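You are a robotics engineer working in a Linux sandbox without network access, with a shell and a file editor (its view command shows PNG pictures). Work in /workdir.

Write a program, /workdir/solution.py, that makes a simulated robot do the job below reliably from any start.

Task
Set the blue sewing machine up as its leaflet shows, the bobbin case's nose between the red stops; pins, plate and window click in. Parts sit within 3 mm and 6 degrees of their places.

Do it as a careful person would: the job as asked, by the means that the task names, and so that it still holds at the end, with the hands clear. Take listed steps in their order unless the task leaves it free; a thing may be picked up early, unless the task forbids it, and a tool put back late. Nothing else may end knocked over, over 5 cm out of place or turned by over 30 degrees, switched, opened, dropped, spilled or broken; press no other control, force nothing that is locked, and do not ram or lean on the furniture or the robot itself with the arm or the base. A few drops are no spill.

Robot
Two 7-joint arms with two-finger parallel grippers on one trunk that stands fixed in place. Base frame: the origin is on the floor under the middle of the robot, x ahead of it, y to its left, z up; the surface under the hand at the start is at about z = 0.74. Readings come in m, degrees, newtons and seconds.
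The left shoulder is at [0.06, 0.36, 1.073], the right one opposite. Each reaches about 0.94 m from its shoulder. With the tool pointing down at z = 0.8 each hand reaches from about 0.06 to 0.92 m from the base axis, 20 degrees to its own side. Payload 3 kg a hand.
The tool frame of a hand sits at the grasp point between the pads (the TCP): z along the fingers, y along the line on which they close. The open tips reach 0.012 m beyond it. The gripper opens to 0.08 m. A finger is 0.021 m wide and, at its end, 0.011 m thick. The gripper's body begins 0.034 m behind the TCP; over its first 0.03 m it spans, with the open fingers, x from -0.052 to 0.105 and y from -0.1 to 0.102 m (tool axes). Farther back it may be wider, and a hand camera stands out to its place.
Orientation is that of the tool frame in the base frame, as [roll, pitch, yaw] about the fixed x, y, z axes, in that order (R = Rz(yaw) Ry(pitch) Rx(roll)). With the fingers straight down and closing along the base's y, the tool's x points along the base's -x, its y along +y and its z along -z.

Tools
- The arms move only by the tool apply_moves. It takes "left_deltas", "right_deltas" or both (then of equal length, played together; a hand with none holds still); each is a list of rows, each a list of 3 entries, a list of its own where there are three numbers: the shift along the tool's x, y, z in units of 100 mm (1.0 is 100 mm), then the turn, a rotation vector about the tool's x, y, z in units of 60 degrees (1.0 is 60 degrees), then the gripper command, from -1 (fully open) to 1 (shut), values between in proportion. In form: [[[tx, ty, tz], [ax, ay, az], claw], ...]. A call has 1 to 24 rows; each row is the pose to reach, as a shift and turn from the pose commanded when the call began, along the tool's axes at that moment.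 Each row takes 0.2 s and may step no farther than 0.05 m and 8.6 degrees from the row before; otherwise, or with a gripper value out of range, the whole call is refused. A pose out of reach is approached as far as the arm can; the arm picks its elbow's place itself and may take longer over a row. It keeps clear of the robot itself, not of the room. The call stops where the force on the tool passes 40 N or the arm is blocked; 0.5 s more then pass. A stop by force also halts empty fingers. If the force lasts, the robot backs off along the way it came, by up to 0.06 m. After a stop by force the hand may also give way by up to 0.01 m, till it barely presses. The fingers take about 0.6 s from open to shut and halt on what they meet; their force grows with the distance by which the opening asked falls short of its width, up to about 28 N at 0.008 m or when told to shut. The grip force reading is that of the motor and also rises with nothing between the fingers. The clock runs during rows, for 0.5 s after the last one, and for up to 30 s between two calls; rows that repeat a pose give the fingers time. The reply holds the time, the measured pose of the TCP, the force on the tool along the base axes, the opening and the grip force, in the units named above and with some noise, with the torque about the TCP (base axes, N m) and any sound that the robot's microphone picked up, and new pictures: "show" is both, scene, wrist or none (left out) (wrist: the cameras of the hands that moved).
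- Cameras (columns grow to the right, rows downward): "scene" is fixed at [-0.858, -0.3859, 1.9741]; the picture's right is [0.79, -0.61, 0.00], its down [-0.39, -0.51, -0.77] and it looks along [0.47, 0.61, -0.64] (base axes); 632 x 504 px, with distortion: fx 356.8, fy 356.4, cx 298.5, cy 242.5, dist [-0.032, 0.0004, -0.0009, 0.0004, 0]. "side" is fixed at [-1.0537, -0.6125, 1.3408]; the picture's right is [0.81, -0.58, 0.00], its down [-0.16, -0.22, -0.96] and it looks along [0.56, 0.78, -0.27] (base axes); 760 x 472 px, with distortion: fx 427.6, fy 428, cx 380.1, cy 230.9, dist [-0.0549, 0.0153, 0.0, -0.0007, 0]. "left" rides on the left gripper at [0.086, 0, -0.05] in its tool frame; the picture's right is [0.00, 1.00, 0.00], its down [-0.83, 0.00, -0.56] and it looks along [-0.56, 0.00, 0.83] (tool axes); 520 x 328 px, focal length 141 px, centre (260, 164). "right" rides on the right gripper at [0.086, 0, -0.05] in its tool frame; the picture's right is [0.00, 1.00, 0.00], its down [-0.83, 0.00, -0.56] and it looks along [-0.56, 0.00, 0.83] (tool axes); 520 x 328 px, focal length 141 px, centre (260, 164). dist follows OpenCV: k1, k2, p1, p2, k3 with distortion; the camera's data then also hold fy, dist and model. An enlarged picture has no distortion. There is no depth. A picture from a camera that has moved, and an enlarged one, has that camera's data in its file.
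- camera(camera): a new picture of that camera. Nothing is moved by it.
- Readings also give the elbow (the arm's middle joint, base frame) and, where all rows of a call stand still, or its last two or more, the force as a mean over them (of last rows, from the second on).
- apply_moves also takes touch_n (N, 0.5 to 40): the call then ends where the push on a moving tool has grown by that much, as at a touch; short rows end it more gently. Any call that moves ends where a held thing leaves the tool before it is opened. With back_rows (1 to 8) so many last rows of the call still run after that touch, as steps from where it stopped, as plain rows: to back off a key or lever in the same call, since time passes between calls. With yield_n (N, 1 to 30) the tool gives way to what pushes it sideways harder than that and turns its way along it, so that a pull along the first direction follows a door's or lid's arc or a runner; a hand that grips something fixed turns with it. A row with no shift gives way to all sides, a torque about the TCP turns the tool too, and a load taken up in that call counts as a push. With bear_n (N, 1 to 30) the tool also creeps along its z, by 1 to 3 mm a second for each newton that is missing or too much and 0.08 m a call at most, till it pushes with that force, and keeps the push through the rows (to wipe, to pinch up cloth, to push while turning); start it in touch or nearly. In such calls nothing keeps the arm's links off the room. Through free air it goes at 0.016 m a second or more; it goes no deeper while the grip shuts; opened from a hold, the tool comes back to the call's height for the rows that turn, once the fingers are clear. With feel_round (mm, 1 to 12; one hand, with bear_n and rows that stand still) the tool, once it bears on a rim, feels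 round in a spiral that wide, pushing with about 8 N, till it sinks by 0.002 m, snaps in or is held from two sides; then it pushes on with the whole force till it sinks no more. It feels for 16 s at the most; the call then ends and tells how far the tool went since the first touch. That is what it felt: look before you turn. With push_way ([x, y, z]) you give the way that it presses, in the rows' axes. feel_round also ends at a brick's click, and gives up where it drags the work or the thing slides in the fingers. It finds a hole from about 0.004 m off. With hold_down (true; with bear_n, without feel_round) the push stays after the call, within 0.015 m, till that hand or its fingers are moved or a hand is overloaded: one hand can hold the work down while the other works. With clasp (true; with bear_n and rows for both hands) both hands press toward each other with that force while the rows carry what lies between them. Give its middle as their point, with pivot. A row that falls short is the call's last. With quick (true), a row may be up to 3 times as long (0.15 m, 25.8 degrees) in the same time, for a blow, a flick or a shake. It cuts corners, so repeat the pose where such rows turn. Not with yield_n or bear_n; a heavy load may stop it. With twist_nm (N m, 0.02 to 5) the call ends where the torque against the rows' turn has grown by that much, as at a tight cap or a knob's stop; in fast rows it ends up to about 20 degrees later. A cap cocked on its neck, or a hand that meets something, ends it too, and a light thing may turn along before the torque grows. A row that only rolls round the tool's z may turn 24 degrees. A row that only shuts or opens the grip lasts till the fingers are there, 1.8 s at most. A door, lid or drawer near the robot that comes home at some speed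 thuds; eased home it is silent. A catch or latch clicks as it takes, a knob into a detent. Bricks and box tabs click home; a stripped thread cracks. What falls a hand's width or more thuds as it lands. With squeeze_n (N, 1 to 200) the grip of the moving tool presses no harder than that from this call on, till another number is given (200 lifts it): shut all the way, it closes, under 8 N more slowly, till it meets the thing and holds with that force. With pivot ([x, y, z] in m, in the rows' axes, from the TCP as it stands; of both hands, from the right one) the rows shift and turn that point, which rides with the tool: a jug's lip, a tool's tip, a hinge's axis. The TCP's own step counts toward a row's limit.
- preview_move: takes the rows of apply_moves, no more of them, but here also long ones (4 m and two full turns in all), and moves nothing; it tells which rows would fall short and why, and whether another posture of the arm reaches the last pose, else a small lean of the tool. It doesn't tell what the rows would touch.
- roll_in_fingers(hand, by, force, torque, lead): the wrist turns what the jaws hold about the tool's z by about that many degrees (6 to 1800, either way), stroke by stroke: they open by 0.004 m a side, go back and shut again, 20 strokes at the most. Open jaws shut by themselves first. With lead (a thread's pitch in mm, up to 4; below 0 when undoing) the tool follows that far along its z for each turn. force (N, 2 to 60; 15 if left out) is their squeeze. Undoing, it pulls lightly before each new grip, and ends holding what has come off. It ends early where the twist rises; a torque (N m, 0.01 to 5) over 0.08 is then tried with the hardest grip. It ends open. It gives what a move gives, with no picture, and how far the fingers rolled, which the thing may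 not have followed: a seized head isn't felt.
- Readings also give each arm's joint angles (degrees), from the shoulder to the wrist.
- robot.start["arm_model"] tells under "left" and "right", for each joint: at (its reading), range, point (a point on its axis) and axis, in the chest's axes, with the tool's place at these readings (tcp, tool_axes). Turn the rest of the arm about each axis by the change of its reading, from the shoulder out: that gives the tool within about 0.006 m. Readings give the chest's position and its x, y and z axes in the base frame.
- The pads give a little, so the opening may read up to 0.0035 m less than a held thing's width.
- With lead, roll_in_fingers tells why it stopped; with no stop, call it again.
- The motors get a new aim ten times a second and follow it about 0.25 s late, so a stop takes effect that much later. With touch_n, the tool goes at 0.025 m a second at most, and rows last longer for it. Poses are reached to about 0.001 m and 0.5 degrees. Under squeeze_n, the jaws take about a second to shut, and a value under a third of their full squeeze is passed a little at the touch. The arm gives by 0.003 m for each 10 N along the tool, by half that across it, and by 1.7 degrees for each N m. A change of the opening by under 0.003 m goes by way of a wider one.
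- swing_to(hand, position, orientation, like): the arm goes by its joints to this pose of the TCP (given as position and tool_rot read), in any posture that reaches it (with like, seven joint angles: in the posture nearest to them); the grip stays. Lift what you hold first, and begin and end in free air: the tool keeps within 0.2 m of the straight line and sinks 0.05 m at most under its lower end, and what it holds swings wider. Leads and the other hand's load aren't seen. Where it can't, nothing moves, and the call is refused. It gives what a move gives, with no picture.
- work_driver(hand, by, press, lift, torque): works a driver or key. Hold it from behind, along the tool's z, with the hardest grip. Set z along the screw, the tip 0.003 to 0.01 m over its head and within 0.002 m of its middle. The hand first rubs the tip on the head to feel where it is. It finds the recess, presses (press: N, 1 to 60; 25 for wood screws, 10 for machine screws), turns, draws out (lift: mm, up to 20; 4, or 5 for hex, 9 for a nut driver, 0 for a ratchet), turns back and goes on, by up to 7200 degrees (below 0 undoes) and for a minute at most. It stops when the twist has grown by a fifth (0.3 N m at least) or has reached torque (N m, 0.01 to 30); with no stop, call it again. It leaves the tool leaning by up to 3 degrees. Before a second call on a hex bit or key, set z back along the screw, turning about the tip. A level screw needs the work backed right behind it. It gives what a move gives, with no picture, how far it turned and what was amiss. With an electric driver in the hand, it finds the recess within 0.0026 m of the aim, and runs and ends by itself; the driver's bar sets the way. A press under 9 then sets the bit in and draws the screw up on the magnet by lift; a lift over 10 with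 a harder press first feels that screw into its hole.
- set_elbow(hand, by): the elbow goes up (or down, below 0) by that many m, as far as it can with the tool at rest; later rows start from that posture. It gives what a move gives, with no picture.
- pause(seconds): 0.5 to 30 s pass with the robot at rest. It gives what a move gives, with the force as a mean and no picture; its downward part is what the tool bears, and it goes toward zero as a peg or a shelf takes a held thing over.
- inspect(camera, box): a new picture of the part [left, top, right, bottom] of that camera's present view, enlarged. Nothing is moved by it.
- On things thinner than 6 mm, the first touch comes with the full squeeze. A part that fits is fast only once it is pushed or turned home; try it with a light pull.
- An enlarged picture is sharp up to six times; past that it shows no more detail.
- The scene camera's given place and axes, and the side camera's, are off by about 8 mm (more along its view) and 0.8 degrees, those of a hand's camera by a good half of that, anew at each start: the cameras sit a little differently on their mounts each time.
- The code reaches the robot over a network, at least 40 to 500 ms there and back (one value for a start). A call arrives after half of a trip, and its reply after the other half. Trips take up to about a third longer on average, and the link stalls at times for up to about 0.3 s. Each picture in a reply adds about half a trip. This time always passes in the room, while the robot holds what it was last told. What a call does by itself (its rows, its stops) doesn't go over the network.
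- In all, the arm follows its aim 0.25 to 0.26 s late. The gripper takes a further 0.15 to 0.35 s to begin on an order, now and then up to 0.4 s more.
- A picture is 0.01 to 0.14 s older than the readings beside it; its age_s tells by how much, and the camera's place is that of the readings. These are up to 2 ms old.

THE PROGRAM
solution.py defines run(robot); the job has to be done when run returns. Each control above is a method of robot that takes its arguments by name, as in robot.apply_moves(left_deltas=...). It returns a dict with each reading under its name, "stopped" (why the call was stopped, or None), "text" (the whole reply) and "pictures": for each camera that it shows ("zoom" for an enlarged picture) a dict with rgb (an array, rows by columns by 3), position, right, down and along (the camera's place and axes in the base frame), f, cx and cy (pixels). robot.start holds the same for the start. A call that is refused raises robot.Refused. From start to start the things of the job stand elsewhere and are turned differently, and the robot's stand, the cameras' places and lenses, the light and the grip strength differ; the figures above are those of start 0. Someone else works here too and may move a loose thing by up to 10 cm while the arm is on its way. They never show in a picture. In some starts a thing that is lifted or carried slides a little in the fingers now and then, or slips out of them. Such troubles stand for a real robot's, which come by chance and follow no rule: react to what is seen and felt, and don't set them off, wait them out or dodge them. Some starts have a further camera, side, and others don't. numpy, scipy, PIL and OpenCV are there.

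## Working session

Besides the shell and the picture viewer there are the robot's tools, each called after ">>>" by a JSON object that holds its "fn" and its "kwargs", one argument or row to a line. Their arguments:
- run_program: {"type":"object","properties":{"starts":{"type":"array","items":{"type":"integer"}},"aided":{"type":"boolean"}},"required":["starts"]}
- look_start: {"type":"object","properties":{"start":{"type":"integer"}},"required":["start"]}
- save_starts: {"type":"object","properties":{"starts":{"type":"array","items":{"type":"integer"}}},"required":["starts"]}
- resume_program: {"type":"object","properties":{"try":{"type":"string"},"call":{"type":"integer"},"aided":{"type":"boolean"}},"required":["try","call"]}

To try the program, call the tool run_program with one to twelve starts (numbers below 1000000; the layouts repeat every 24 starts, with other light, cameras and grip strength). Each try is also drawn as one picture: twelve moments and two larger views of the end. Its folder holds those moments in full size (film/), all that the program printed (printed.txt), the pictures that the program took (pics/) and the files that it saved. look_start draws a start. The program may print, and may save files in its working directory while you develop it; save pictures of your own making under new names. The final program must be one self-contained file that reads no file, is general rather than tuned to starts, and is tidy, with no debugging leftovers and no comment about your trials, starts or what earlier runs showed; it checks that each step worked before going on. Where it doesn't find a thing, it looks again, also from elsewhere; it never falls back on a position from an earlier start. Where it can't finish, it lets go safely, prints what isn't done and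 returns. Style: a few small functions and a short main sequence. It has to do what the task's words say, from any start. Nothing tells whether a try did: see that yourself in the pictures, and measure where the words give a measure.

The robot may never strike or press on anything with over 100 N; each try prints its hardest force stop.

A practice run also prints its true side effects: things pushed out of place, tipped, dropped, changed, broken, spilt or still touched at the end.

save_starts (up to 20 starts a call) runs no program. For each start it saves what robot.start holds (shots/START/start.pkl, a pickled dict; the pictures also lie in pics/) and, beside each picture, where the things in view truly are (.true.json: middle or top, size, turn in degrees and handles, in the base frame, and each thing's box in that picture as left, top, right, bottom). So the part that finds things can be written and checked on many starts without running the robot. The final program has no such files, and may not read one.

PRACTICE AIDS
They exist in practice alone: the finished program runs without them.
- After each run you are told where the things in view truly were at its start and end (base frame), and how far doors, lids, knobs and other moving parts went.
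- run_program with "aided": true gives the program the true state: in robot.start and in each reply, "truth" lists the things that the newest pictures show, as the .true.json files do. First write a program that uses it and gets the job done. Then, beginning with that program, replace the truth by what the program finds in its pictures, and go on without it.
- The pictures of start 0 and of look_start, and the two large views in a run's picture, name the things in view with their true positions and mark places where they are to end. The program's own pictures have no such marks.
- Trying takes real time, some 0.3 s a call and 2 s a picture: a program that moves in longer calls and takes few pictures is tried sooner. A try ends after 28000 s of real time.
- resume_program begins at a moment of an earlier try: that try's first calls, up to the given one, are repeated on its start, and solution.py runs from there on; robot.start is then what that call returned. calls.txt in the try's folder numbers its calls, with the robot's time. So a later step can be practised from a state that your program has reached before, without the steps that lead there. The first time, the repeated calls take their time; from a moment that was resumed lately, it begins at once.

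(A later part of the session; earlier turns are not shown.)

```bash
cd /workdir; cat src/e_find.py
```

```text
# ---------------------------------------------------------------- finding things

PARTS = {"left felt": FELT, "right felt": FELT, "plate": PLATE, "cone": CONE, "attachment": ATTACHMENT,
         "pin block": PIN_BLOCK, "bobbin case": CASE, "window": WINDOW, "wound bobbin": WOUND_BOBBIN,
         "hook": HOOK, "bare bobbin": BARE_BOBBIN, "spool holder": HOLDER, "spool": SPOOL}
CLEAR = 0.62      # the score of a close look that leaves no doubt
LEVELS = (0, 6, TRAY_LEVEL, BASE_TOP, BED_TOP)      # above the table, where a stray part may lie
# The middles of the pictures that cover the table, in the machine's axes.
LEFT_TILES = [(-75, 230), (95, 230), (95, 490), (-75, 490)]
FAR_TILES = [(-120, 60), (-20, 360), (190, 300), (0, 640)]
RIGHT_TILES = [(170, 90), (-120, -100), (-40, -300), (180, -160)]
MACHINE_TILES = [(-30, -85, BED_TOP), (-20, 80, BED_TOP), (50, -90, MACHINE_TOP), (50, 70, MACHINE_TOP)]
# Viewpoints as (distance, yaw, tilt, lean).
HOLE_VIEWS = [(250, 0, -10, -15), (220, 50, -10, -25), (250, 80, 10, 0), (160, 20, 25, -30), (135, 10, 0, 12),
              (220, -40, 0, -5), (300, 0, 30, 0), (200, -50, 25, 10), (190, 65, 30, -10), (150, -20, 15, -15)]
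FELT_VIEWS = [(330, 0, 20, 0), (260, -40, 0, -5), (280, -75, -10, -25), (170, -20, 0, -20), (300, 0, -20, 0),
              (250, 50, -10, -25), (280, 80, 10, 0), (170, 30, 10, -32), (240, -70, 25, -10), (220, 45, 25, 10),
              (180, -20, 25, -20), (300, 70, 35, 0)]


def machine_in(view):
    """The machine's rough pose in a whole picture, or None. The fit allows for the camera's unknown mount."""
    guesses = search(view, MACHINE, frame((700, -200, TABLE)), (200, 250, 0), range(-20, 21, 4), 8, 6)
    fits = [refine([view], MACHINE, guess, (15, 15, 8, 1, 1, 5), reaches=(14, 9, 5, 3)) for guess in guesses]
    if fits:
        best = max(fits, key=lambda fit: agreement(view, MACHINE, fit))
        return refine([view], MACHINE, frame((*best[:2, 3], TABLE), heading(best)), (10, 10, 0, 0, 0, 1), reaches=(6, 4))


def find_machine(arm):
    """Finds the machine, and learns from its holes both its exact pose and the camera's mount."""
    start = arm.pose
    for shift in ((0, 0, 0), (-60, 0, 100), (-60, 100, 100), (-60, -100, 100)):
        with suppress(Trouble):
            arm.go(moved(start, shift))
            arm.mount = np.zeros(6)
            pose = machine_in(View(arm.call("camera", camera=arm.side)["pictures"][arm.side], arm.pose, arm.mount))
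            if pose is not None:
                for thing in arm.things:
                    thing.pose = pose
                arm.other.park()
                return calibrate(arm, MACHINE_HOLES, pose, (52, -20, MACHINE_TOP), 45, HOLE_VIEWS)
    raise Trouble("the machine was not found")


def calibrate(arm, shape, pose, point, radius, viewpoints):
    """Looks at a shape from many sides, to learn both its pose and the camera's mount."""
    target = at(pose, point)
    views = (arm.look(target, radius) for stance in viewpoints if arm.travel(viewpoint(target, *stance)))
    views = list(islice(views, 7))
    for span in (26, 12, 6):
        arm.mount, pose, count = fit_mount(views, shape, pose, span)
    print(arm.side, len(views), arm.mount.round(2), pose[:3, 3].round(2), round(heading(pose), 2)) #D
    if count < 4:
        raise Trouble(f"the {arm.side} camera could not be measured")
    return pose


def viewpoints(arm, point, away):
    """Poses with room from which the camera sees the point, the ones nearly above it first."""
    slants = (-10, -10), (0, -10), (-10, 10), (0, 0), (0, 10), (10, 0), (20, 0), (35, -10)
    for yaws, farther in product(((0, -30, 30), np.multiply((90, 135, 180), -arm.sign)), (1, 1.3, 1.7)):
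        for yaw, (tilt, lean) in product(yaws, slants):
            pose = viewpoint(point, farther * away, azimuth(point - arm.shoulder) / 2 + yaw, tilt, lean)
            if arm.spare_reach(pose) > 0 and arm.clearance(pose) > 15:
                if unhidden(np.array([point + (0, 0, 20)]), (pose @ CAMERA)[:3, 3], arm.things[:1]):
                    yield pose


def overview(arm, point, radius, away=370):
    """A picture of what lies around the point, or None."""
    arm.other.park()
    if any(map(arm.travel, islice(viewpoints(arm, point, away), 6))):
        return arm.look(point, radius)


def levels_at(place, thing, things):
    """The heights of the surfaces on which the thing could lie at that place, or a little above or anywhere below."""
    levels = [other.pose[2, 3] + solid[2] + solid[5] for other in things
              if other is not thing and other.pose is not None and not is_lying(other.pose)
              for solid in other.shape.solids
              if distance([solid], np.r_[at(inv(other.pose), place)[:2], solid[2]]) < 1
              and other.pose[2, 3] + solid[2] - solid[5] < place[2] + 20]
    return [TABLE] + levels


def screens(thing, things):
    """The other things that are apt to hide a part of the thing."""
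    return [other for other in things if other is not thing and other.pose is not None
            and other.shape in (MACHINE, LEAFLET, PIN, PIN_BLOCK, CONE, FELT)]


def rest(view, shape, pose, levels, others):
    """Tells the height of a thing by its size in the picture. If one of the levels is near, it rests on that."""
    pose = refine([view], shape, pose, (9, 9, 15, 0, 0, 0), others)
    ray, drop = shape.middle(pose) - view.eye, min(np.subtract(levels, shape.sole(pose)[2]), key=abs)
    return moved(pose, ray / ray[2] * drop) if abs(drop) < 5 else pose


def is_possible(place, thing, things):
    """Whether nothing else stands at that place and, once the tray is known, something bears the thing there."""
    others = [other for other in things if other is not thing and other.pose is not None and other.shape is not UNKNOWN]
    gap = place[2] - max(levels_at(place, thing, others))
    return gap > -2 and (gap < 6 or all(other.shape is not TRAY for other in others)) and all(
        norm((other.middle - place)[:2]) > 12 for other in others if other.shape.radius < 30)


def is_on_machine_edge(shape, pose, machine):
    """Whether what looks like a fallen thing there can only be an edge of the machine."""
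    return is_lying(pose) and distance(MACHINE_EDGES, at(inv(machine.pose), shape.middle(pose))) < 0


def by_score(sighting):
    """Sorts pairs of a score and a pose so that the best come first."""
    return -sighting[0]


def spot(sights, thing, things, levels, postures=(np.eye(4),), least=0.5):
    """Scores and poses, the best first, for the thing at one of the levels in the sights (views and their points)."""
    shape, others, found = thing.shape, screens(thing, things), []
    for (view, point), level, posture in product(sights, levels, postures):
        size, period = (shape.height / 2, 360) if is_lying(posture) else (shape.radius, shape.period or 1)
        step = 1.5 if size < 25 else 2.5
        yaws = np.arange(0, period, np.degrees(2 * step / max(size, 25)))
        for pose in search(view, shape, frame((*point[:2], TABLE + level)) @ posture, (160, 160, 0), yaws, step, 4):
            if is_possible(shape.sole(pose), thing, things) and not is_on_machine_edge(shape, pose, things[0]):
                pose = align(view, shape, pose, others, (1.3 * step, 1, 0.8))
                best = refine([view], shape, pose, (3, 3, 5, 0, 0, 0), others, (1,))
                found.append((rating(view, shape, best, others), pose))
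    found.sort(key=by_score)
    print("spot", thing.name, *[f"{s:.2f}{at(inv(things[0].pose), shape.middle(p)).round()}{'L' * int(is_lying(p))}" for s, p in found[:3] if s > 0.4]) #D
    return [(score, pose) for score, pose in found if score > least]


def survey(arm, tiles):
    """Pictures of the table beside the machine, each with the point in its middle."""
    points = [at(arm.things[0].pose, (x, y, 0)) for x, y in tiles]
    return [(view, point) for point in points if (view := overview(arm, point, 125))]


def find_laid_out(arm, thing, sights):
    """The pose of a thing that is still as it was laid out. If the sights don't show it, adds some from elsewhere."""
    tried = []
    for looker, tiles in ((arm, ()), (arm.other, RIGHT_TILES[:1]), (arm, FAR_TILES), (arm, np.add(LEFT_TILES, (-30, 70)))):
        sights += survey(looker, tiles)
        guesses = spot(sights, thing, arm.things, [thing.shape.level])[:4]
        sure = [(score, pose) for score, pose in guesses if score > 0.7]
        if (pose := first_clear(sure or close_looks(arm, thing, guesses, tried))) is not None:
            return pose
    raise Trouble(f"the {thing.name} was not found")


def find_all(arm, parts, sights):
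    """Finds the parts, those first that show most clearly, so that no other is taken for them."""
    def clearness(part):
        scores = [score for score, _ in spot(sights, part, arm.things, [part.shape.level])]
        return max(scores) if scores and part.shape is not BARE_BOBBIN else 0     # The wound bobbin looks like it.

    for part in sorted(parts, key=clearness, reverse=True):
        part.pose = find_laid_out(arm, part, sights)
        arm.things.append(part)
    return parts


def find_leaflet(arm, sights):
    """The pose of the leaflet, which leans behind the parts. If the sights don't show it well, adds some."""
    middle = arm.things[0].pose @ frame((215, 390, 5), 0, LEAFLET_LEAN)
    for tiles, least in (((), 0.6), ([(150, 240)], 0.5), ([(160, 400), (130, 180)], 0.3)):
        sights += survey(arm, tiles)
        views = [view for view, _ in sights]
        guesses = (guess for view in views for guess in search(view, LEAFLET, middle, (54, 90, 0), range(-8, 9), 3))
        fits = (refine(views, LEAFLET, guess, (9, 9, 0, 0, 0, 2), reaches=(12, 5, 2), axes=frame(guess[:3, 3]))
                for guess in guesses)
        rated = sorted(((sum(agreement(view, LEAFLET, fit) for view in views), fit) for fit in fits), key=by_score)
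        print("  leaflet", *[f"{s:.2f}{at(inv(arm.things[0].pose), p[:3, 3]).round()}{heading(p):.1f}" for s, p in rated[:3]]) #D
        if (pose := first_clear(rated, least)) is not None:
            return pose
    raise Trouble("the leaflet was not found")


def sockets(block):
    """The poses of the pins that stand in the block."""
    return [block.pose @ frame((0, y, 6)) for y in (-27.5, 27.5)]


def find_parts(left, right):
    """Finds the machine and the parts, and learns the cameras' mounts. Gives the things by name."""
    things = left.things
    machine, unknown = Thing("machine", MACHINE), Thing("unknown", UNKNOWN)
    things += [machine, unknown]
    machine.pose = unknown.pose = find_machine(right)
    sights = survey(left, LEFT_TILES)
    calibrate(left, FELT, find_laid_out(left, Thing("felt", FELT), sights), (0, 0, 4), 30, FELT_VIEWS)
    for view, _ in sights:
        view.remount(left.mount)
    things.append(Thing("leaflet", LEAFLET, find_leaflet(left, sights)))
    parts = {name: Thing(name, shape) for name, shape in PARTS.items()}
    felt, _, plate = find_all(left, list(parts.values())[:3], sights)
    side = np.sign(at(inv(plate.pose), felt.middle)[1])     # The plate and the felts lie at the two ends of the tray.
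    things.append(Thing("tray", TRAY, plate.pose @ frame(yaw=90 + 90 * side) @ frame((0, -90, -TRAY_LEVEL))))
    find_all(left, list(parts.values())[3:], sights)
    pins = sorted(sockets(parts["pin block"]), key=lambda pose: norm(pose[:3, 3] - left.shoulder))
    things += [Thing(name, PIN, pose) for name, pose in zip(("right pin", "left pin"), pins)]
    things.remove(unknown)
    return {thing.name: thing for thing in things}


def measure(view, thing, things, guess, span, depth, turns=(0,)):
    """The score and pose of the thing in a close view, within span beside the guess and depth above or below it."""
    shape, others, best = thing.shape, screens(thing, things), (0, None)
    yaws = np.arange(-6, 7, 2) if is_lying(guess) else np.array((-6, 0, 6) if shape.period else (0,))
    for reach, some in product({0, depth}, np.array_split(turns, min(len(turns), 2))):
        for pose in search(view, shape, guess, (span, span, reach), np.add.outer(some, yaws).flat, 1, 2, others):
            levels = [shape.sole(guess)[2], TABLE + TRAY_LEVEL] + levels_at(shape.sole(pose), thing, things)
            pose = align(view, shape, rest(view, shape, pose, levels, others) if reach else pose, others)
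            floats = abs(np.subtract(levels, shape.sole(pose)[2])).min() > 1
            score = rating(view, shape, pose, others) - 0.01 * min(abs(pose - guess)[2, 3], 8) - 0.06 * floats
            if score > best[0] and shape.sole(pose)[2] > TABLE - 2 and not is_on_machine_edge(shape, pose, things[0]):
                best = score, pose
    print("  measure", thing.name, *(["9 9 9 9"] if best[1] is None else [(best[1] - guess)[:3, 3], round(heading(inv(guess) @ best[1]), 1)]), round(best[0], 2)) #D
    return best


def look_down(arm, point, radius, away):
    """A picture from above by the nearer hand that gets there, or None."""
    for looker in sorted((arm, arm.other), key=lambda hand: norm(hand.shoulder - point)):
        if view := overview(looker, point, radius, away):
            return view


def look_closely(arm, thing, guess, span, depth=0):
    """The thing's score and pose from a close look near the guess."""
    shape = thing.shape
    view = look_down(arm, shape.middle(guess), max(shape.radius, shape.height / 2) + 25, 200 + shape.height / 2)
    turns = range(0, 360, 180 if shape.height > 20 else 15) if is_lying(guess) else (0,)
    return measure(view, thing, arm.things, guess, span, depth, turns) if view else (0, None)


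def first_clear(sightings, least=CLEAR):
    """The first pose that scores above least, or None."""
    return next((pose for score, pose in sightings if score > least), None)


def close_looks(arm, thing, guesses, tried):
    """Scores and poses from close looks at the guesses, but for those tried before."""
    for _, guess in guesses:
        place = np.r_[thing.shape.middle(guess), 10 * is_lying(guess)]
        if all(norm(place - other) > 8 for other in tried):
            tried.append(place)
            yield look_closely(arm, thing, guess, 10, 14)


def sightings(arm, thing, last):
    """Looks for the thing around its last place, then all over the table and the machine, and at last at faint traces.

    Gives a score and a pose for each close look."""
    tiles = [(*tile, 0) for tile in LEFT_TILES + FAR_TILES + RIGHT_TILES] + MACHINE_TILES
    points, tried, faint = sorted(at(arm.things[0].pose, tiles), key=lambda point: norm(point - last)), [], []
    for point in [(last[0] + shift, last[1], TABLE) for shift in (0, 110, -70)] + points:
        if view := look_down(arm, np.array(point), 120, 370):
            levels = LEVELS if point[2] < TABLE + MACHINE_TOP - 1 else (MACHINE_TOP, MACHINE_TOP + 4)
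            guesses = spot([(view, point)], thing, arm.things, levels, thing.shape.postures, 0.3)[:4]
            faint += guesses
            yield from close_looks(arm, thing, [guess for guess in guesses if guess[0] > 0.5], tried)
    yield from islice(close_looks(arm, thing, sorted(faint, key=by_score), tried), 8)


def find_anywhere(arm, thing, last, least=CLEAR):
    """The pose from the first clear sighting; if there is none, from the best one that scores above least."""
    best = least, None
    for score, pose in sightings(arm, thing, last):
        if score > best[0]:
            best = score, pose
        if score > CLEAR:
            break
    return best[1]


def find_block(arm, block):
    """Notes where the block is now, with the pins that stand in it."""
    if (pose := find_anywhere(arm, block, block.middle)) is not None:
        for pin in arm.things:
            if pin.shape is PIN and pin.pose is not None and block.distance(pin.pose[:3, 3]) < 0:
                pin.pose = pose @ inv(block.pose) @ pin.pose
        block.pose = pose


def find_in_block(arm, pin, block):
    """The pin's pose if it stands in its block, or None."""
    find_block(arm, block)
    places = sorted(sockets(block), key=lambda pose: norm(pose[:3, 3] - arm.other.shoulder))
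    return first_clear(look_closely(arm, pin, place, 6) for place in places)


def find_at_seat(arm, thing):
    """The thing's pose if it is at its seat, or None. The plate may lie there with one end down in the well."""
    tips = (0, -1, 1) if thing.shape is PLATE else (0,)
    guesses = [thing.seat @ frame((0, 3.5 * tip, -1.5 * abs(tip)), roll=10 * tip) for tip in tips]
    return first_clear(sorted((look_closely(arm, thing, guess, 15) for guess in guesses), key=by_score))


def find_again(arm, thing):
    """Looks for a thing at its seat if it last was there, and otherwise wherever it may have got to."""
    shape, last, thing.pose = thing.shape, thing.pose, None
    was_at_seat = thing.seat is not None and norm((last - thing.seat)[:2, 3]) < 40
    if was_at_seat:
        thing.pose = find_at_seat(arm, thing)
    block = next(other for other in arm.things if other.shape is PIN_BLOCK)
    if thing.pose is None and shape is PIN and block.distance(last[:3, 3]) < 45 and not is_lying(last):
        thing.pose = find_in_block(arm, thing, block)
    if thing.pose is None:
        for felt in (other for other in arm.things if shape is PIN and other.shape is FELT):
            find_again(arm, felt)       # A falling pin is apt to tip a felt over itself.
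        thing.pose = find_anywhere(arm, thing, shape.middle(last), CLEAR if was_at_seat else 0.5)
    if thing.pose is None:
        thing.pose = thing.seat if was_at_seat else last
        if not was_at_seat:
            raise Trouble(f"the {thing.name} was not found")


def has_moved(arm, thing):
    """Finds the thing anew, and tells whether it stands elsewhere than noted."""
    last = thing.middle
    with suppress(Trouble):
        (find_block if thing.shape is PIN_BLOCK else find_again)(arm, thing)
    return norm(thing.middle - last) > 8
```

```bash
cd /workdir; sed -n 1,270p src/f_handle.py
```

```text
# ---------------------------------------------------------------- choosing a grip

def room(arm, hand, hold, thing, rise):
    """How well the arm can come down to that pose, with open fingers round the thing; under 0 if it can't."""
    reach = min(arm.spare_reach(hand), arm.spare_reach(raised(hand, rise)) + 2)
    opening = hold.width + 2 * hold.gap
    gap = np.interp(reach, (-900, 1, 8, 48), (-900, 0, 5, 12)) if at(hand, fingers(opening))[:, 2].min() > TABLE else -50
    for up in (0, rise / 2, rise) if reach > -15 else ():
        gap = min(gap, arm.clearance(raised(hand, up), opening, [thing]))
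        if gap < 0:
            break
    return gap if reach > -15 else gap - 50


def ways(arm, thing, pose, hold, rise=0):
    """The room for each usable way to hold the thing at that pose."""
    rooms = {way: room(arm, pose @ inv(hold.grip(*way)), hold, thing, rise or hold.rise) * (1 - hold.tilts.index(way[1]) / 20)
             for way in product(hold.yaws, hold.tilts, hold.offsets)}
    return {way: value for way, value in rooms.items() if value > 0}


def optimum(value, bounds):
    return differential_evolution(lambda x: -value(x), bounds, strategy="rand1bin", maxiter=50, popsize=20,
                                  atol=0.2, polish=False, seed=0).x


def slanted_hold(arm, thing, hold):
    """The slanted variant of the hold that has the most room at a thing which is hard to get at."""
    shape = thing.shape
    most_roll = 35 if shape in (SPOOL, CONE, ATTACHMENT) else 0

    def variant(x):
        yaw = hold.yaws[int(x[0] * len(hold.yaws) / 360)] if shape.period else round(x[0])
        return hold.slanted(shape.height, tuple(range(yaw, yaw + 360, shape.period or 15)), x[1], x[2] * most_roll)

    def value(x):
        trial = variant(x)
        grip = trial.grip(trial.yaws[0], *trial.tilts, *trial.offsets)
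        return room(arm, thing.pose @ inv(grip), trial, thing, trial.rise) - abs(trial.roll) / 20 - abs(x[1]) / 60

    return variant(optimum(value, [(0, 359.9), (-85, 85) if shape is PIN else (-60, 60), (-1, 1)]))


def handiest(arm, thing, hold):
    """The most room that either hand has at the thing, that hand, and the hold or a slanted variant of it."""
    def best(options):
        return max(((max(ways(hand, thing, thing.pose, option).values(), default=0), hand, option)
                    for hand, option in options), key=lambda item: item[0])

    plain = best([(arm, hold), (arm.other, hold)])
    if plain[0] > 3 or is_lying(thing.pose):
        return plain
    return best([plain[1:]] + [(hand, slanted_hold(hand, thing, hold)) for hand in (arm, arm.other)])


def pairs(here, there, shape):
    """Ways to take a thing here and to leave it there with one grip, the roomiest first."""
    found = [(a, b) for a, b in product(here, there) if a[1:] == b[1:] and (a[0] - b[0]) % (shape.period or 1) == 0]
    return sorted(found, key=lambda pair: 1 / here[pair[0]] + 1 / there[pair[1]])


def gap_around(things, thing, pose):
    """How far the thing would be from all others at that pose."""
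    points = at(pose, thing.shape.points)
    return min(other.distance(points).min() for other in things if other is not thing and other.pose is not None)


def free_places(things, thing, postures):
    """Poses in which the thing can rest on the table for a while, the handiest first."""
    spots = sorted(product(range(-150, 100, 40), range(-30, 500, 40)), key=lambda p: norm(np.subtract(p, (-70, 215))))
    places = (things[0].pose @ frame((*spot, 0)) @ posture for spot, posture in product(spots, postures))
    return (place for place in places if gap_around(things, thing, place) > 20)


# ---------------------------------------------------------------- picking up

def look_at(arm, thing, span=10):
    """Notes the pose of a thing that the camera faces."""
    view = arm.look(thing.middle, max(thing.shape.radius, thing.shape.height / 2) + span + 15 * is_lying(thing.pose))
    score, pose = measure(view, thing, arm.things, thing.pose, span, 0 if thing.shape is PIN else 14)
    if score < (0.45 if is_lying(thing.pose) else 0.55):
        raise Trouble(f"the {thing.name} is not where it should be")
    thing.pose = pose


def face(arm, thing, hand, then=()):
    """Brings the camera, turned as on that hand, to where it sees the thing from above. Tells whether it got there."""
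    camera = hand @ CAMERA
    away = max(150, 2.8 * thing.shape.radius) + thing.shape.height / 2
    best = moved(hand, thing.middle - away * unit(camera[:3, 2] - (0, 0, 0.9)) - camera[:3, 3])
    poses = (best, moved(best, 30 * unit(arm.shoulder - best[:3, 3]))) if camera[2, 2] < -0.25 else ()
    poses = chain(poses, viewpoints(arm, thing.middle, away + 30))
    return any(arm.travel(pose, then) for pose in islice(poses, 5) if arm.clearance(pose) > 3)


def close_on(arm, thing, hold, grip):
    if arm.set_opening(0):
        arm.set_opening(0)
    print("  width", arm.width) #D
    if not -4 - abs(hold.roll) / 2 < arm.width + 1 - hold.width < 4:
        arm.set_opening(hold.width + 2 * hold.gap)
        raise Trouble(f"the fingers missed the {thing.name}")
    arm.held, arm.grip = thing, inv(arm.pose) @ thing.pose
    arm.grip[1, 3] = grip[1, 3]


def grasp(arm, thing, hold, grip):
    """Measures the thing's place, comes down on it, closes the fingers and lifts it."""
    thing.misses += 1
    look_at(arm, thing)
    hand = thing.pose @ inv(grip)
    if arm.clearance(hand, arm.opening, [thing]) < -1.5:
        raise Trouble(f"the {thing.name} lies otherwise than it seemed")
    arm.reach(raised(hand, min(hold.rise, at(thing.pose, thing.shape.points)[:, 2].max() - hand[2, 3] + 35)))
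    if arm.touch(hand, 4, 3) and (arm.pose - hand)[2, 3] > 2:
        raise Trouble(f"the fingers met something above the {thing.name}")
    arm.settle(hand, 0.7, 1)
    close_on(arm, thing, hold, grip)
    thing.misses = 0
    arm.go(raised(arm.pose, 0.8 * hold.rise))


def best_room(rooms, there, shape):
    return max((rooms[way] for way, _ in pairs(rooms, there, shape)), default=0)


def pick(arm, thing, hold, there):
    """Takes the thing in a way that suits one of the ways there. Tells whether the arm could get at it."""
    here, best = ways(arm, thing, thing.pose, hold), {}
    for way, later in pairs(here, there, thing.shape):
        best.setdefault(way, later)
    options = list(best.items())[:4 + thing.misses]
    for way, later in options[thing.misses:] + options[:thing.misses]:
        hand = thing.pose @ inv(hold.grip(*way))
        arm.other.park()
        arm.opening = hold.width + 2 * hold.gap
        if face(arm, thing, hand, [hand]):
            print(" ", arm.side, "way", way, round(here[way], 1), later, round(there[later], 1)) #D
            thing.pose = thing.pose @ frame(yaw=way[0] - later[0])
            grasp(arm, thing, hold, hold.grip(*later))
            return True
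    return False


CORNER = (95, 197)      # beside the machine, where the left hand gets at things
CONE_BY_TIP = Hold(25.5, 85.5, (-15, 0))
REACHING = Hold(27, 30, (0, 27, 40, 50))
POKE = Hold(0, 0, (10, -10, 27, -27, 35, 43, -43, 50, -55), gap=0, edge=10.5, rise=10)
RIGHTING = (-60, -68, -76, 60)      # tilts with which a fallen thing can be stood up


def pushing_pose(arm, thing, ahead, shift, yaws):
    """The roomiest pose from which the rim of the held cone pushes the thing ahead: its room, itself and its yaw."""
    contact = frame(thing.pose[:3, 3] + (shift - thing.shape.radius) * ahead, azimuth(ahead))

    def hand(x):
        yaw, pitch, roll, height = x
        return contact @ frame((0, 0, height), 0, pitch, roll) @ frame((-19, 0, 0), yaw - azimuth(ahead)) @ inv(arm.grip)

    def value(x):
        reach = 3 * arm.spare_reach(hand(x))
        return reach - 50 if reach < -30 else min(reach, arm.clearance(hand(x), ignore=[thing]), 12 * (27 / x[3]) ** 4)

    best = optimum(value, [yaws, (-35, -6), (-25, 25), (27, 50)])
    print("  shove", value(best), best) #D
    return value(best), hand(best), best[0]


def shove(arm, thing, stroke, yaws):
    """Pushes the thing along the table, as far as there is room, and looks where it has got to.

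    Gives the pose at which the hand began and the yaws to go on with, or None if there was no room at all."""
    ahead = unit(stroke)
    gap, start, yaw = pushing_pose(arm, thing, ahead, -5, yaws)
    for length in norm(stroke) / np.array((1, 2, 4)) if gap > 0.5 else ():
        gap, end, end_yaw = pushing_pose(arm, thing, ahead, length, (yaw - 15, yaw + 15))
        if gap > 0.5:
            arm.reach(start)
            arm.touch(end, 8, 4)
            pushed = moved(thing.pose, length * ahead + (arm.pose - end)[:3, 3] * (1, 1, 0))
            arm.touch(arm.between([arm.pose, start], 7)[0], 15, 4)
            views = (hand.look(thing.shape.middle(pushed), 40) for hand in (arm, arm.other))
            fits = (measure(view, thing, arm.things, pushed, 12, 0) for view in views)
            thing.pose = first_clear(chain(fits, [(1, pushed)]), 0.55)
            return start, (end_yaw - 20, end_yaw + 20)


def next_stroke(arm, thing):
    """A short and clear way along the machine's back and then toward its corner, or None."""
    machine = arm.things[0].pose
    x, y, _ = at(inv(machine), thing.middle)
    way = at(machine, (CORNER[0] if y > 168 else x, CORNER[1], 0)) - thing.pose[:3, 3]
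    others = [other for other in arm.things if other is not arm.held]
    for angle in (0, 15, -15, 30, -30, 45, -45) if norm(way) > 10 else ():
        stroke = turn((0, 0, angle)) @ way * min(1, 30 / norm(way)) * (1, 1, 0)
        if all(gap_around(others, thing, moved(thing.pose, share * stroke)) > 4 for share in (0.5, 1)):
            return stroke


def push_out(arm, thing, cone):
    """If the thing stands behind the machine, where no hand fits, pushes it out with the cone to lengthen the hand."""
    x, y, _ = at(inv(arm.things[0].pose), thing.middle)
    if x < 105 or y > 215 or max(ways(arm.other, thing, thing.pose, REACHING).values(), default=0) > 5:
        return
    fetch(arm, cone, CONE_BY_TIP, dict.fromkeys(product((0,), CONE_BY_TIP.tilts, CONE_BY_TIP.offsets), 12))
    check_grip(arm)
    trail, yaws = [], (0, 360)
    while len(trail) < 8 and (stroke := next_stroke(arm, thing)) is not None and (done := shove(arm, thing, stroke, yaws)):
        start, yaws = done
        trail.append(start)
    while trail and arm.clearance(arm.pose, ignore=[thing]) < 3.5:
        arm.touch(trail.pop(), 15, 4)
    set_aside(arm)


def across(shape, tilts):
    """A hold round the middle of a thing that has fallen over."""
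    width = 6 if shape is PIN else 2 * shape.middle(shape.postures[1])[2]
    offsets = tuple((3, 0, along) for along in ((0, -18, 18, 34) if shape is PIN else (0,)))
    return Hold(width, shape.height / 2 - 9, tilts, offsets=offsets, gap=min(width / 2, 5), edge=0)


def loosened(thing, hold):
    """Holds that will do to move the thing, the best first, each with the postures in which it can be set down."""
    shape, yaws = thing.shape, range(0, 360, 45)
    if is_lying(thing.pose):
        fallen = [frame(yaw=yaw) @ shape.postures[1] for yaw in yaws]
        if shape is not PIN:
            yield across(shape, RIGHTING), [frame((0, 0, max(0, 20 - shape.height / 2)), yaw) for yaw in yaws]
        yield across(shape, (90, -90)), fallen
        yield across(shape, (70, -70, 110, -110, 45, -45, 135, -135)), fallen
        if shape.height < 70:
            yield Hold(shape.height, shape.height / 2, (0,), offsets=((0, 4, 0),), gap=4, roll=90), fallen
    else:
        if 4 < shape.height < 20 and thing.pose[2, 3] > TABLE + 30:
            higher = max(shape.height - hold.height - 3.7, 1.5)
            hold = replace(hold, offsets=tuple((x, y, higher) for x, y, _ in hold.offsets))
        yield hold if shape is FELT else replace(hold, tilts=(0, 15, -15, 27, -27, 40, -40, 50, -50)), [np.eye(4)]


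def relay(arm, thing, hold, suits, least=0):
    """Lets the hand that has most room, if that is more than least, move the thing to a place that suits."""
    for loose, postures in loosened(thing, hold):
        most, helper, loose = handiest(arm, thing, loose)
        places = filter(suits, free_places(arm.things, thing, postures))
        for place in islice(places, 4 * len(postures) if most > least else 0):
            if pick(helper, thing, loose, ways(helper, thing, place, loose)):
                return put_down(helper, place)


def slides(arm, thing, hold):
    """Ways along which the thing can slide without running into anything, the best first."""
    def gap(stroke):
        return gap_around(arm.things, thing, moved(thing.pose, stroke))

    def merit(stroke):
        pose = moved(thing.pose, stroke)
        pose = raised(pose, max(levels_at(thing.shape.sole(pose), thing, arm.things)) - thing.shape.sole(pose)[2])
        rooms = [value for (loose, _), hand in product(loosened(thing, hold), (arm, arm.other))
                 for value in ways(hand, thing, pose, loose).values()]
        inland = at(inv(arm.things[0].pose), thing.shape.middle(pose))[0] - TABLE_EDGE
        return min(max(rooms, default=0), 8) + min(gap(stroke), 25, inland - 50) / 4 - norm(stroke) / 40

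    least = min(gap(0), 3) - 2
    strokes = [turn((0, 0, angle)) @ (length, 0, 0) for length in (25, 50, 80) for angle in range(0, 360, 30)]
    clear = [stroke for stroke in strokes if all(gap(stroke * k / 6) > least for k in range(1, 7))]
    return sorted(clear, key=merit, reverse=True)


def drag_out(arm, thing, hold):
```

```bash
cd /workdir; sed -n 271,520p src/f_handle.py
```

```text
    """Puts the shut fingers on a low thing that they can't get round, and drags it into the open."""
    top = np.r_[thing.middle[:2], at(thing.pose, thing.shape.points)[:, 2].max()]
    is_low = top[2] - thing.shape.sole(thing.pose)[2] < 45 and top[2] < TABLE + 120
    rim = 0 if is_lying(thing.pose) else 0.7 * min(thing.shape.solids[0][3:5])
    for stroke in slides(arm, thing, hold)[:12] if is_low else ():
        for shift, helper in product((-3, rim), (arm, arm.other)):
            start = frame(top + shift * unit(stroke))
            here, there = (ways(helper, thing, pose, POKE) for pose in (start, moved(start, stroke)))
            if way := max(here.keys() & there.keys(), key=lambda way: min(here[way], there[way]), default=None):
                hand, helper.opening = start @ inv(POKE.grip(*way)), 0
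                helper.other.park()
                if helper.travel(raised(hand, 10), [hand, moved(hand, stroke)]):
                    print("  drag", helper.side, stroke, way, here[way], there[way]) #D
                    helper.touch(raised(hand, -15), 2, 3)
                    thing.pose, thing.misses = moved(thing.pose, helper.drag(stroke)), 0
                    return find_again(arm, thing)


def make_room(arm, thing, hold):
    """Looks whether something tall has come near the thing. If not, gets the thing and the tall ones apart."""
    talls = [other for other in arm.things if other.shape in (SPOOL, CONE, ATTACHMENT, PIN_BLOCK) and other is not thing
             and other.shape.sole(other.pose)[2] < TABLE + 15 and other.distance(thing.middle) < 240]
    if not any([has_moved(arm, tall) for tall in talls]):
        for tall in (tall for tall in talls if tall.shape in (SPOOL, CONE)):
            clear_away(arm, tall, np.array([thing.middle + (0, 0, 30)]), 60)
        drag_out(arm, thing, hold)


def fetch(arm, thing, hold, there):
    """Gets the thing into the arm's hand, held in one of the ways there."""
    def room_at(place):
        return best_room(ways(arm, thing, place, hold), there, thing.shape)

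    def suits(place):
        if is_lying(place) and thing.shape is not PIN:
            return max(ways(arm, thing, place, across(thing.shape, RIGHTING)).values(), default=0) > 3
        return all(room_at(thing.shape.turned(place, yaw)) > 3 for yaw in ((0, -8, 8) if thing.shape.period else (0,)))

    if thing.misses > 1:
        make_room(arm, thing, hold)
    if (room := room_at(thing.pose)) < 3:
        relay(arm, thing, hold, suits, 2 * room)
    if not pick(arm, thing, hold, there):
        relay(arm, thing, hold, suits)
        if not pick(arm, thing, hold, there):
            thing.misses += 2
            raise Trouble(f"neither hand can get at the {thing.name}")


def clear_away(arm, tall, points, least):
    """If the tall thing stands on the table nearer than least to the points, moves it well away from them."""
    def suits(place, gap=least + 40):
        return distance(tall.shape.solids, at(inv(place), points)).min() > gap

    if tall.pose[2, 3] < TABLE + 10 and not suits(tall.pose, least):
        relay(arm, tall, CONE_BY_TIP if tall.shape is CONE else REACHING, suits)


def clear_well(arm, cone):
    """Makes room for the hand's work in the well."""
    clear_away(arm, cone, at(tool(at(arm.things[0].pose, (*WELL, WELL_FLOOR + 20)), 0, 27), BODY_POINTS), 8)


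def bearing(grip):
    """The heading of a tilted hand's fingers in the axes of the thing that it holds."""
    return np.degrees(np.arctan2(grip[2, 1], grip[2, 0]))


def meet(giver, grip):
    """Carries the held thing to the lowest place where the other hand, facing the giver, can take it with that grip."""
    thing, taker = giver.held, giver.other
    giver.grip = giver.grip @ frame(yaw=bearing(giver.grip) - bearing(grip) + 180)
    tilt = np.degrees(np.arccos(giver.grip[2, :3] @ grip[2, :3])) / 2
    for z, y, x in product((150, 190, 230, 270), (340, 380, 300), (-50, -90)):
        hand = tool(at(giver.things[0].pose, (x, y, z)), -90 * taker.sign, tilt)
        poses = (giver, hand @ grip @ inv(giver.grip)), (taker, hand), (taker, hand @ frame((0, 0, -90)))
        if all(min(arm.spare_reach(pose), arm.clearance(pose, ignore=[thing])) > 20 for arm, pose in poses):
            if giver.travel(poses[0][1]):
                return
    raise Trouble(f"the hands have no room to pass the {thing.name}")


def hand_over(giver, hold, grip):
    """Passes the held round thing to the other hand."""
    thing, taker = giver.held, giver.other
    meet(giver, grip)
    check_grip(giver)
    taker.opening = hold.width + 20
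    hand = thing.pose @ inv(grip)
    taker.reach(hand @ frame((0, 0, -90)))
    taker.go(hand @ frame((0, 0, -25)))
    taker.touch(hand, 4, 3)
    taker.settle(hand, 0.7, 1)
    close_on(taker, thing, hold, grip)
    giver.held = None
    giver.set_opening(hold.width + 20)
    giver.go(giver.pose @ frame((0, 0, -90)))
    giver.park()


# ---------------------------------------------------------------- putting down

def check_grip(arm):
    """Looks at the thing in the fingers and notes how far it has slid and turned."""
    thing, shape, half = arm.held, arm.held.shape, arm.width / 2 + 0.5
    view = arm.look(thing.middle, max(24, shape.radius + 10, shape.height / 2 + 10))
    pads = [Thing("", Shape([box(-9, 9, half, half + 15, -34, 12), box(-9, 9, -half - 15, -half, -34, 12)]), arm.pose)]
    is_edge_on = shape.height < 20 and shape is not HOOK and unit(at(inv(thing.pose), view.eye))[2] < 0.45
    best = thing.pose if is_edge_on else best_fit(view, shape, thing.pose, arm.pose, pads)
    if shape is CASE and unhidden(at(best, dots(5, 12, 21)), view.eye, pads).all():
        turned = pointed(view, shape, best, 40)
        best = turned if red_nose(view, turned) > 0.1 else best
    print("  held", round(arm.width, 1), "agree", round(agreement(view, shape, thing.pose, pads), 2), round(agreement(view, shape, best, pads), 2), "shift 0", (best - thing.pose)[:3, 3], turn_vector(inv(thing.pose) @ best)) #D
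    thing.pose, arm.grip = best, inv(arm.pose) @ best


def squarings(grip):
    """The poses that a thing held at a slant takes as it comes square to the pads."""
    slant = np.degrees(np.arcsin(np.clip(grip[1, 2], -1, 1)))
    axis = unit(np.cross((0, 1, 0), grip[:3, 2]))
    angles = np.linspace(0, slant, int(abs(slant) / 8) + 2)[1:] if 3 < abs(slant) < 45 else ()
    return [moved(np.eye(4), 0, angle * axis) @ grip for angle in angles]


def best_fit(view, shape, pose, hand, others):
    """The pose into which a thing has slid between the fingers of that hand; the noted one unless the view is clear."""
    pivot = hand @ frame((0, 0, 9))
    unslid = refine([view], shape, pose, (0, 1, 0, 0, 0, 0), others, axes=pivot)
    starts, likely = [unslid], [unslid] + [pivot @ grip for grip in squarings(inv(pivot) @ pose)]
    sideways = 3 * (len(likely) > 1)
    for posture, pitch in product(likely, (0, -10, 10)):
        turned = pivot @ frame(pitch=pitch) @ inv(pivot) @ posture
        starts += search(view, shape, turned, (6, sideways, 6), step=0.75, count=1, others=others, axes=hand)

    def merit(fit):
        doubts = [0.02 * norm(at(fit, shape.points) - at(posture, shape.points), axis=1).mean()
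                  + 0.005 * norm(turn_vector(inv(posture) @ fit)) for posture in likely]
        return agreement(view, shape, fit, others) - min(doubts)

    fits = (refine([view], shape, start, (2, 0.3, 2, sideways, 4, 0), others, axes=pivot) for start in starts)
    best = max(fits, key=merit)
    return best if merit(best) > merit(unslid) + 0.04 else pose


def above(arm, seat):
    return (arm.held.pose - seat)[2, 3]


def lower(arm, seat, entry, leave, shy):
    """Brings the held thing to entry above its seat and shy short of it, then down to leave above it.

    If it catches on a rim, feels round for the way in."""
    arm.reach(raised(seat @ inv(arm.grip), entry + 18), [seat @ inv(arm.grip)])
    check_grip(arm)
    if arm.held.shape is PLATE and arm.width < 24:
        raise Trouble("the finger has slid off the lip of the plate's hole")
    hand = seat @ inv(arm.grip)
    start = raised(seat @ frame((-shy, 0, 0)) @ inv(arm.grip), entry)
    if not arm.touch(start, 3, 4):
        arm.settle(start)
    for width in (3, 5, 8, None):
        if not arm.touch(raised(arm.pose, max(leave - 1 - above(arm, seat), -8)), 3) and above(arm, seat) > leave + 1:
            arm.touch(raised(arm.pose, leave - 1 - above(arm, seat)), 4, 3)
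        print("  lowered", (arm.pose - hand)[:3, 3]) #D
        if above(arm, seat) < leave + 2:
            break
        if not width:
            raise Trouble(f"the {arm.held.name} does not go in")
        arm.feel_round(width, 8)
    centred = raised(hand, above(arm, seat) + 0.5)
    if norm((arm.pose - centred)[:2, 3]) > 1 and not arm.touch(centred, 3):
        arm.settle(centred, 0.5, 1)
        print("  lowered", (arm.pose - hand)[:3, 3]) #D


def let_go(arm, pose, gap, rise):
    """Opens the fingers by gap a side and draws them up."""
    arm.set_opening(arm.width + 1 + 2 * gap)
    arm.held.pose, arm.held = pose, None
    arm.go(raised(arm.pose, max(rise, 25)), step=15)


def put_down(arm, place):
    """Sets the held thing down. If it has turned in the fingers, the hand makes up for that where there is room."""
    shape, planned = arm.held.shape, place @ inv(arm.grip)
    arm.reach(raised(planned, 25))
    check_grip(arm)
    hand = place @ inv(arm.grip)
    if arm.clearance(hand) < 4:
        hand = moved(planned, shape.middle(place) - shape.middle(planned @ arm.grip))
    depth = np.clip(arm.clearance(hand) - 1, -8, 3)
    arm.touch(raised(hand, 7 - depth), 3, 4)
    arm.touch(raised(hand, -depth), 2)
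    print("  put down", (arm.pose - hand)[:3, 3]) #D
    let_go(arm, raised(place, TABLE - shape.sole(place)[2]), 5, shape.height + 25)


@dataclass
class Press:
    """How the finger tips press on the middle of a part."""
    height: float                 # at which they come to rest above the part's seat
    opening: float = 0
    tilt: float = 27
    yaw: float = 0
    sway: tuple = (2.5, 2.5, 0)   # along x, along y and about z, to rub the part in
    drag: tuple = (0, 0)          # how far it is rubbed along x, and along y away from the finger that meets it first


def rub(arm, shift, sway):
    """Presses down and sways while it goes by the shift, so that a part under the tips finds its seat."""
    poses = []
    for angle in np.linspace(0, 4 * np.pi, 23):
        size = min(1, angle / 2, (4 * np.pi - angle) / 2)
        x, y, twist = size * np.multiply(sway, (np.cos(angle), np.sin(angle), np.sin(angle / 2)))
        poses.append(moved(arm.pose, np.multiply(shift, min(1, angle / 4)) + (x, y, 0), (0, 0, twist)))
    arm.play(poses, bear_n=5, push_way=(-arm.pose[2, :3]).tolist())
    arm.go(raised(arm.pose, 5))


def press(arm, part, seat, how, clicks):
    """Presses on a part until it is down and there have been that many clicks; rubs it if it stands proud."""
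    arm.other.park()
    arm.opening, snaps = how.opening, arm.clicks < clicks
    tips = frame((-10.5 * min(how.tilt / 15, 1), 0, -12))
    hand, home = (tool(at(pose, (0, 0, how.height)), how.yaw, how.tilt) @ tips for pose in (part.pose, seat))
    arm.reach(moved(hand, (-3, 0, 20)))
    for rubs_left in (3, 2, 1, 0):
        arm.touch(raised(hand, 7), 3, 4)
        torque = arm.torque
        arm.touch(raised(hand, -6), 12 if snaps else 3)
        height, downhill = (arm.pose - home)[2, 3], np.sign(torque - arm.torque)[0]
        print("  pressed", (arm.pose - home)[:3, 3], arm.clicks, arm.torque - torque) #D
        is_home = arm.clicks >= clicks if snaps else -1.5 < height < 0.8
        if is_home or height < -4 or not rubs_left:
            break
        rub(arm, np.multiply((*how.drag, 0), (1, downhill, 0)) + (home - hand)[:3, 3] * (1, 1, 0), how.sway)
        hand = home
    arm.go(raised(arm.pose, 8), moved(arm.pose, (-3, 0, 20)))
    if not is_home:
        part.pose = raised(seat, max(height, 0))
        raise Trouble(f"the {part.name} is not home")
```

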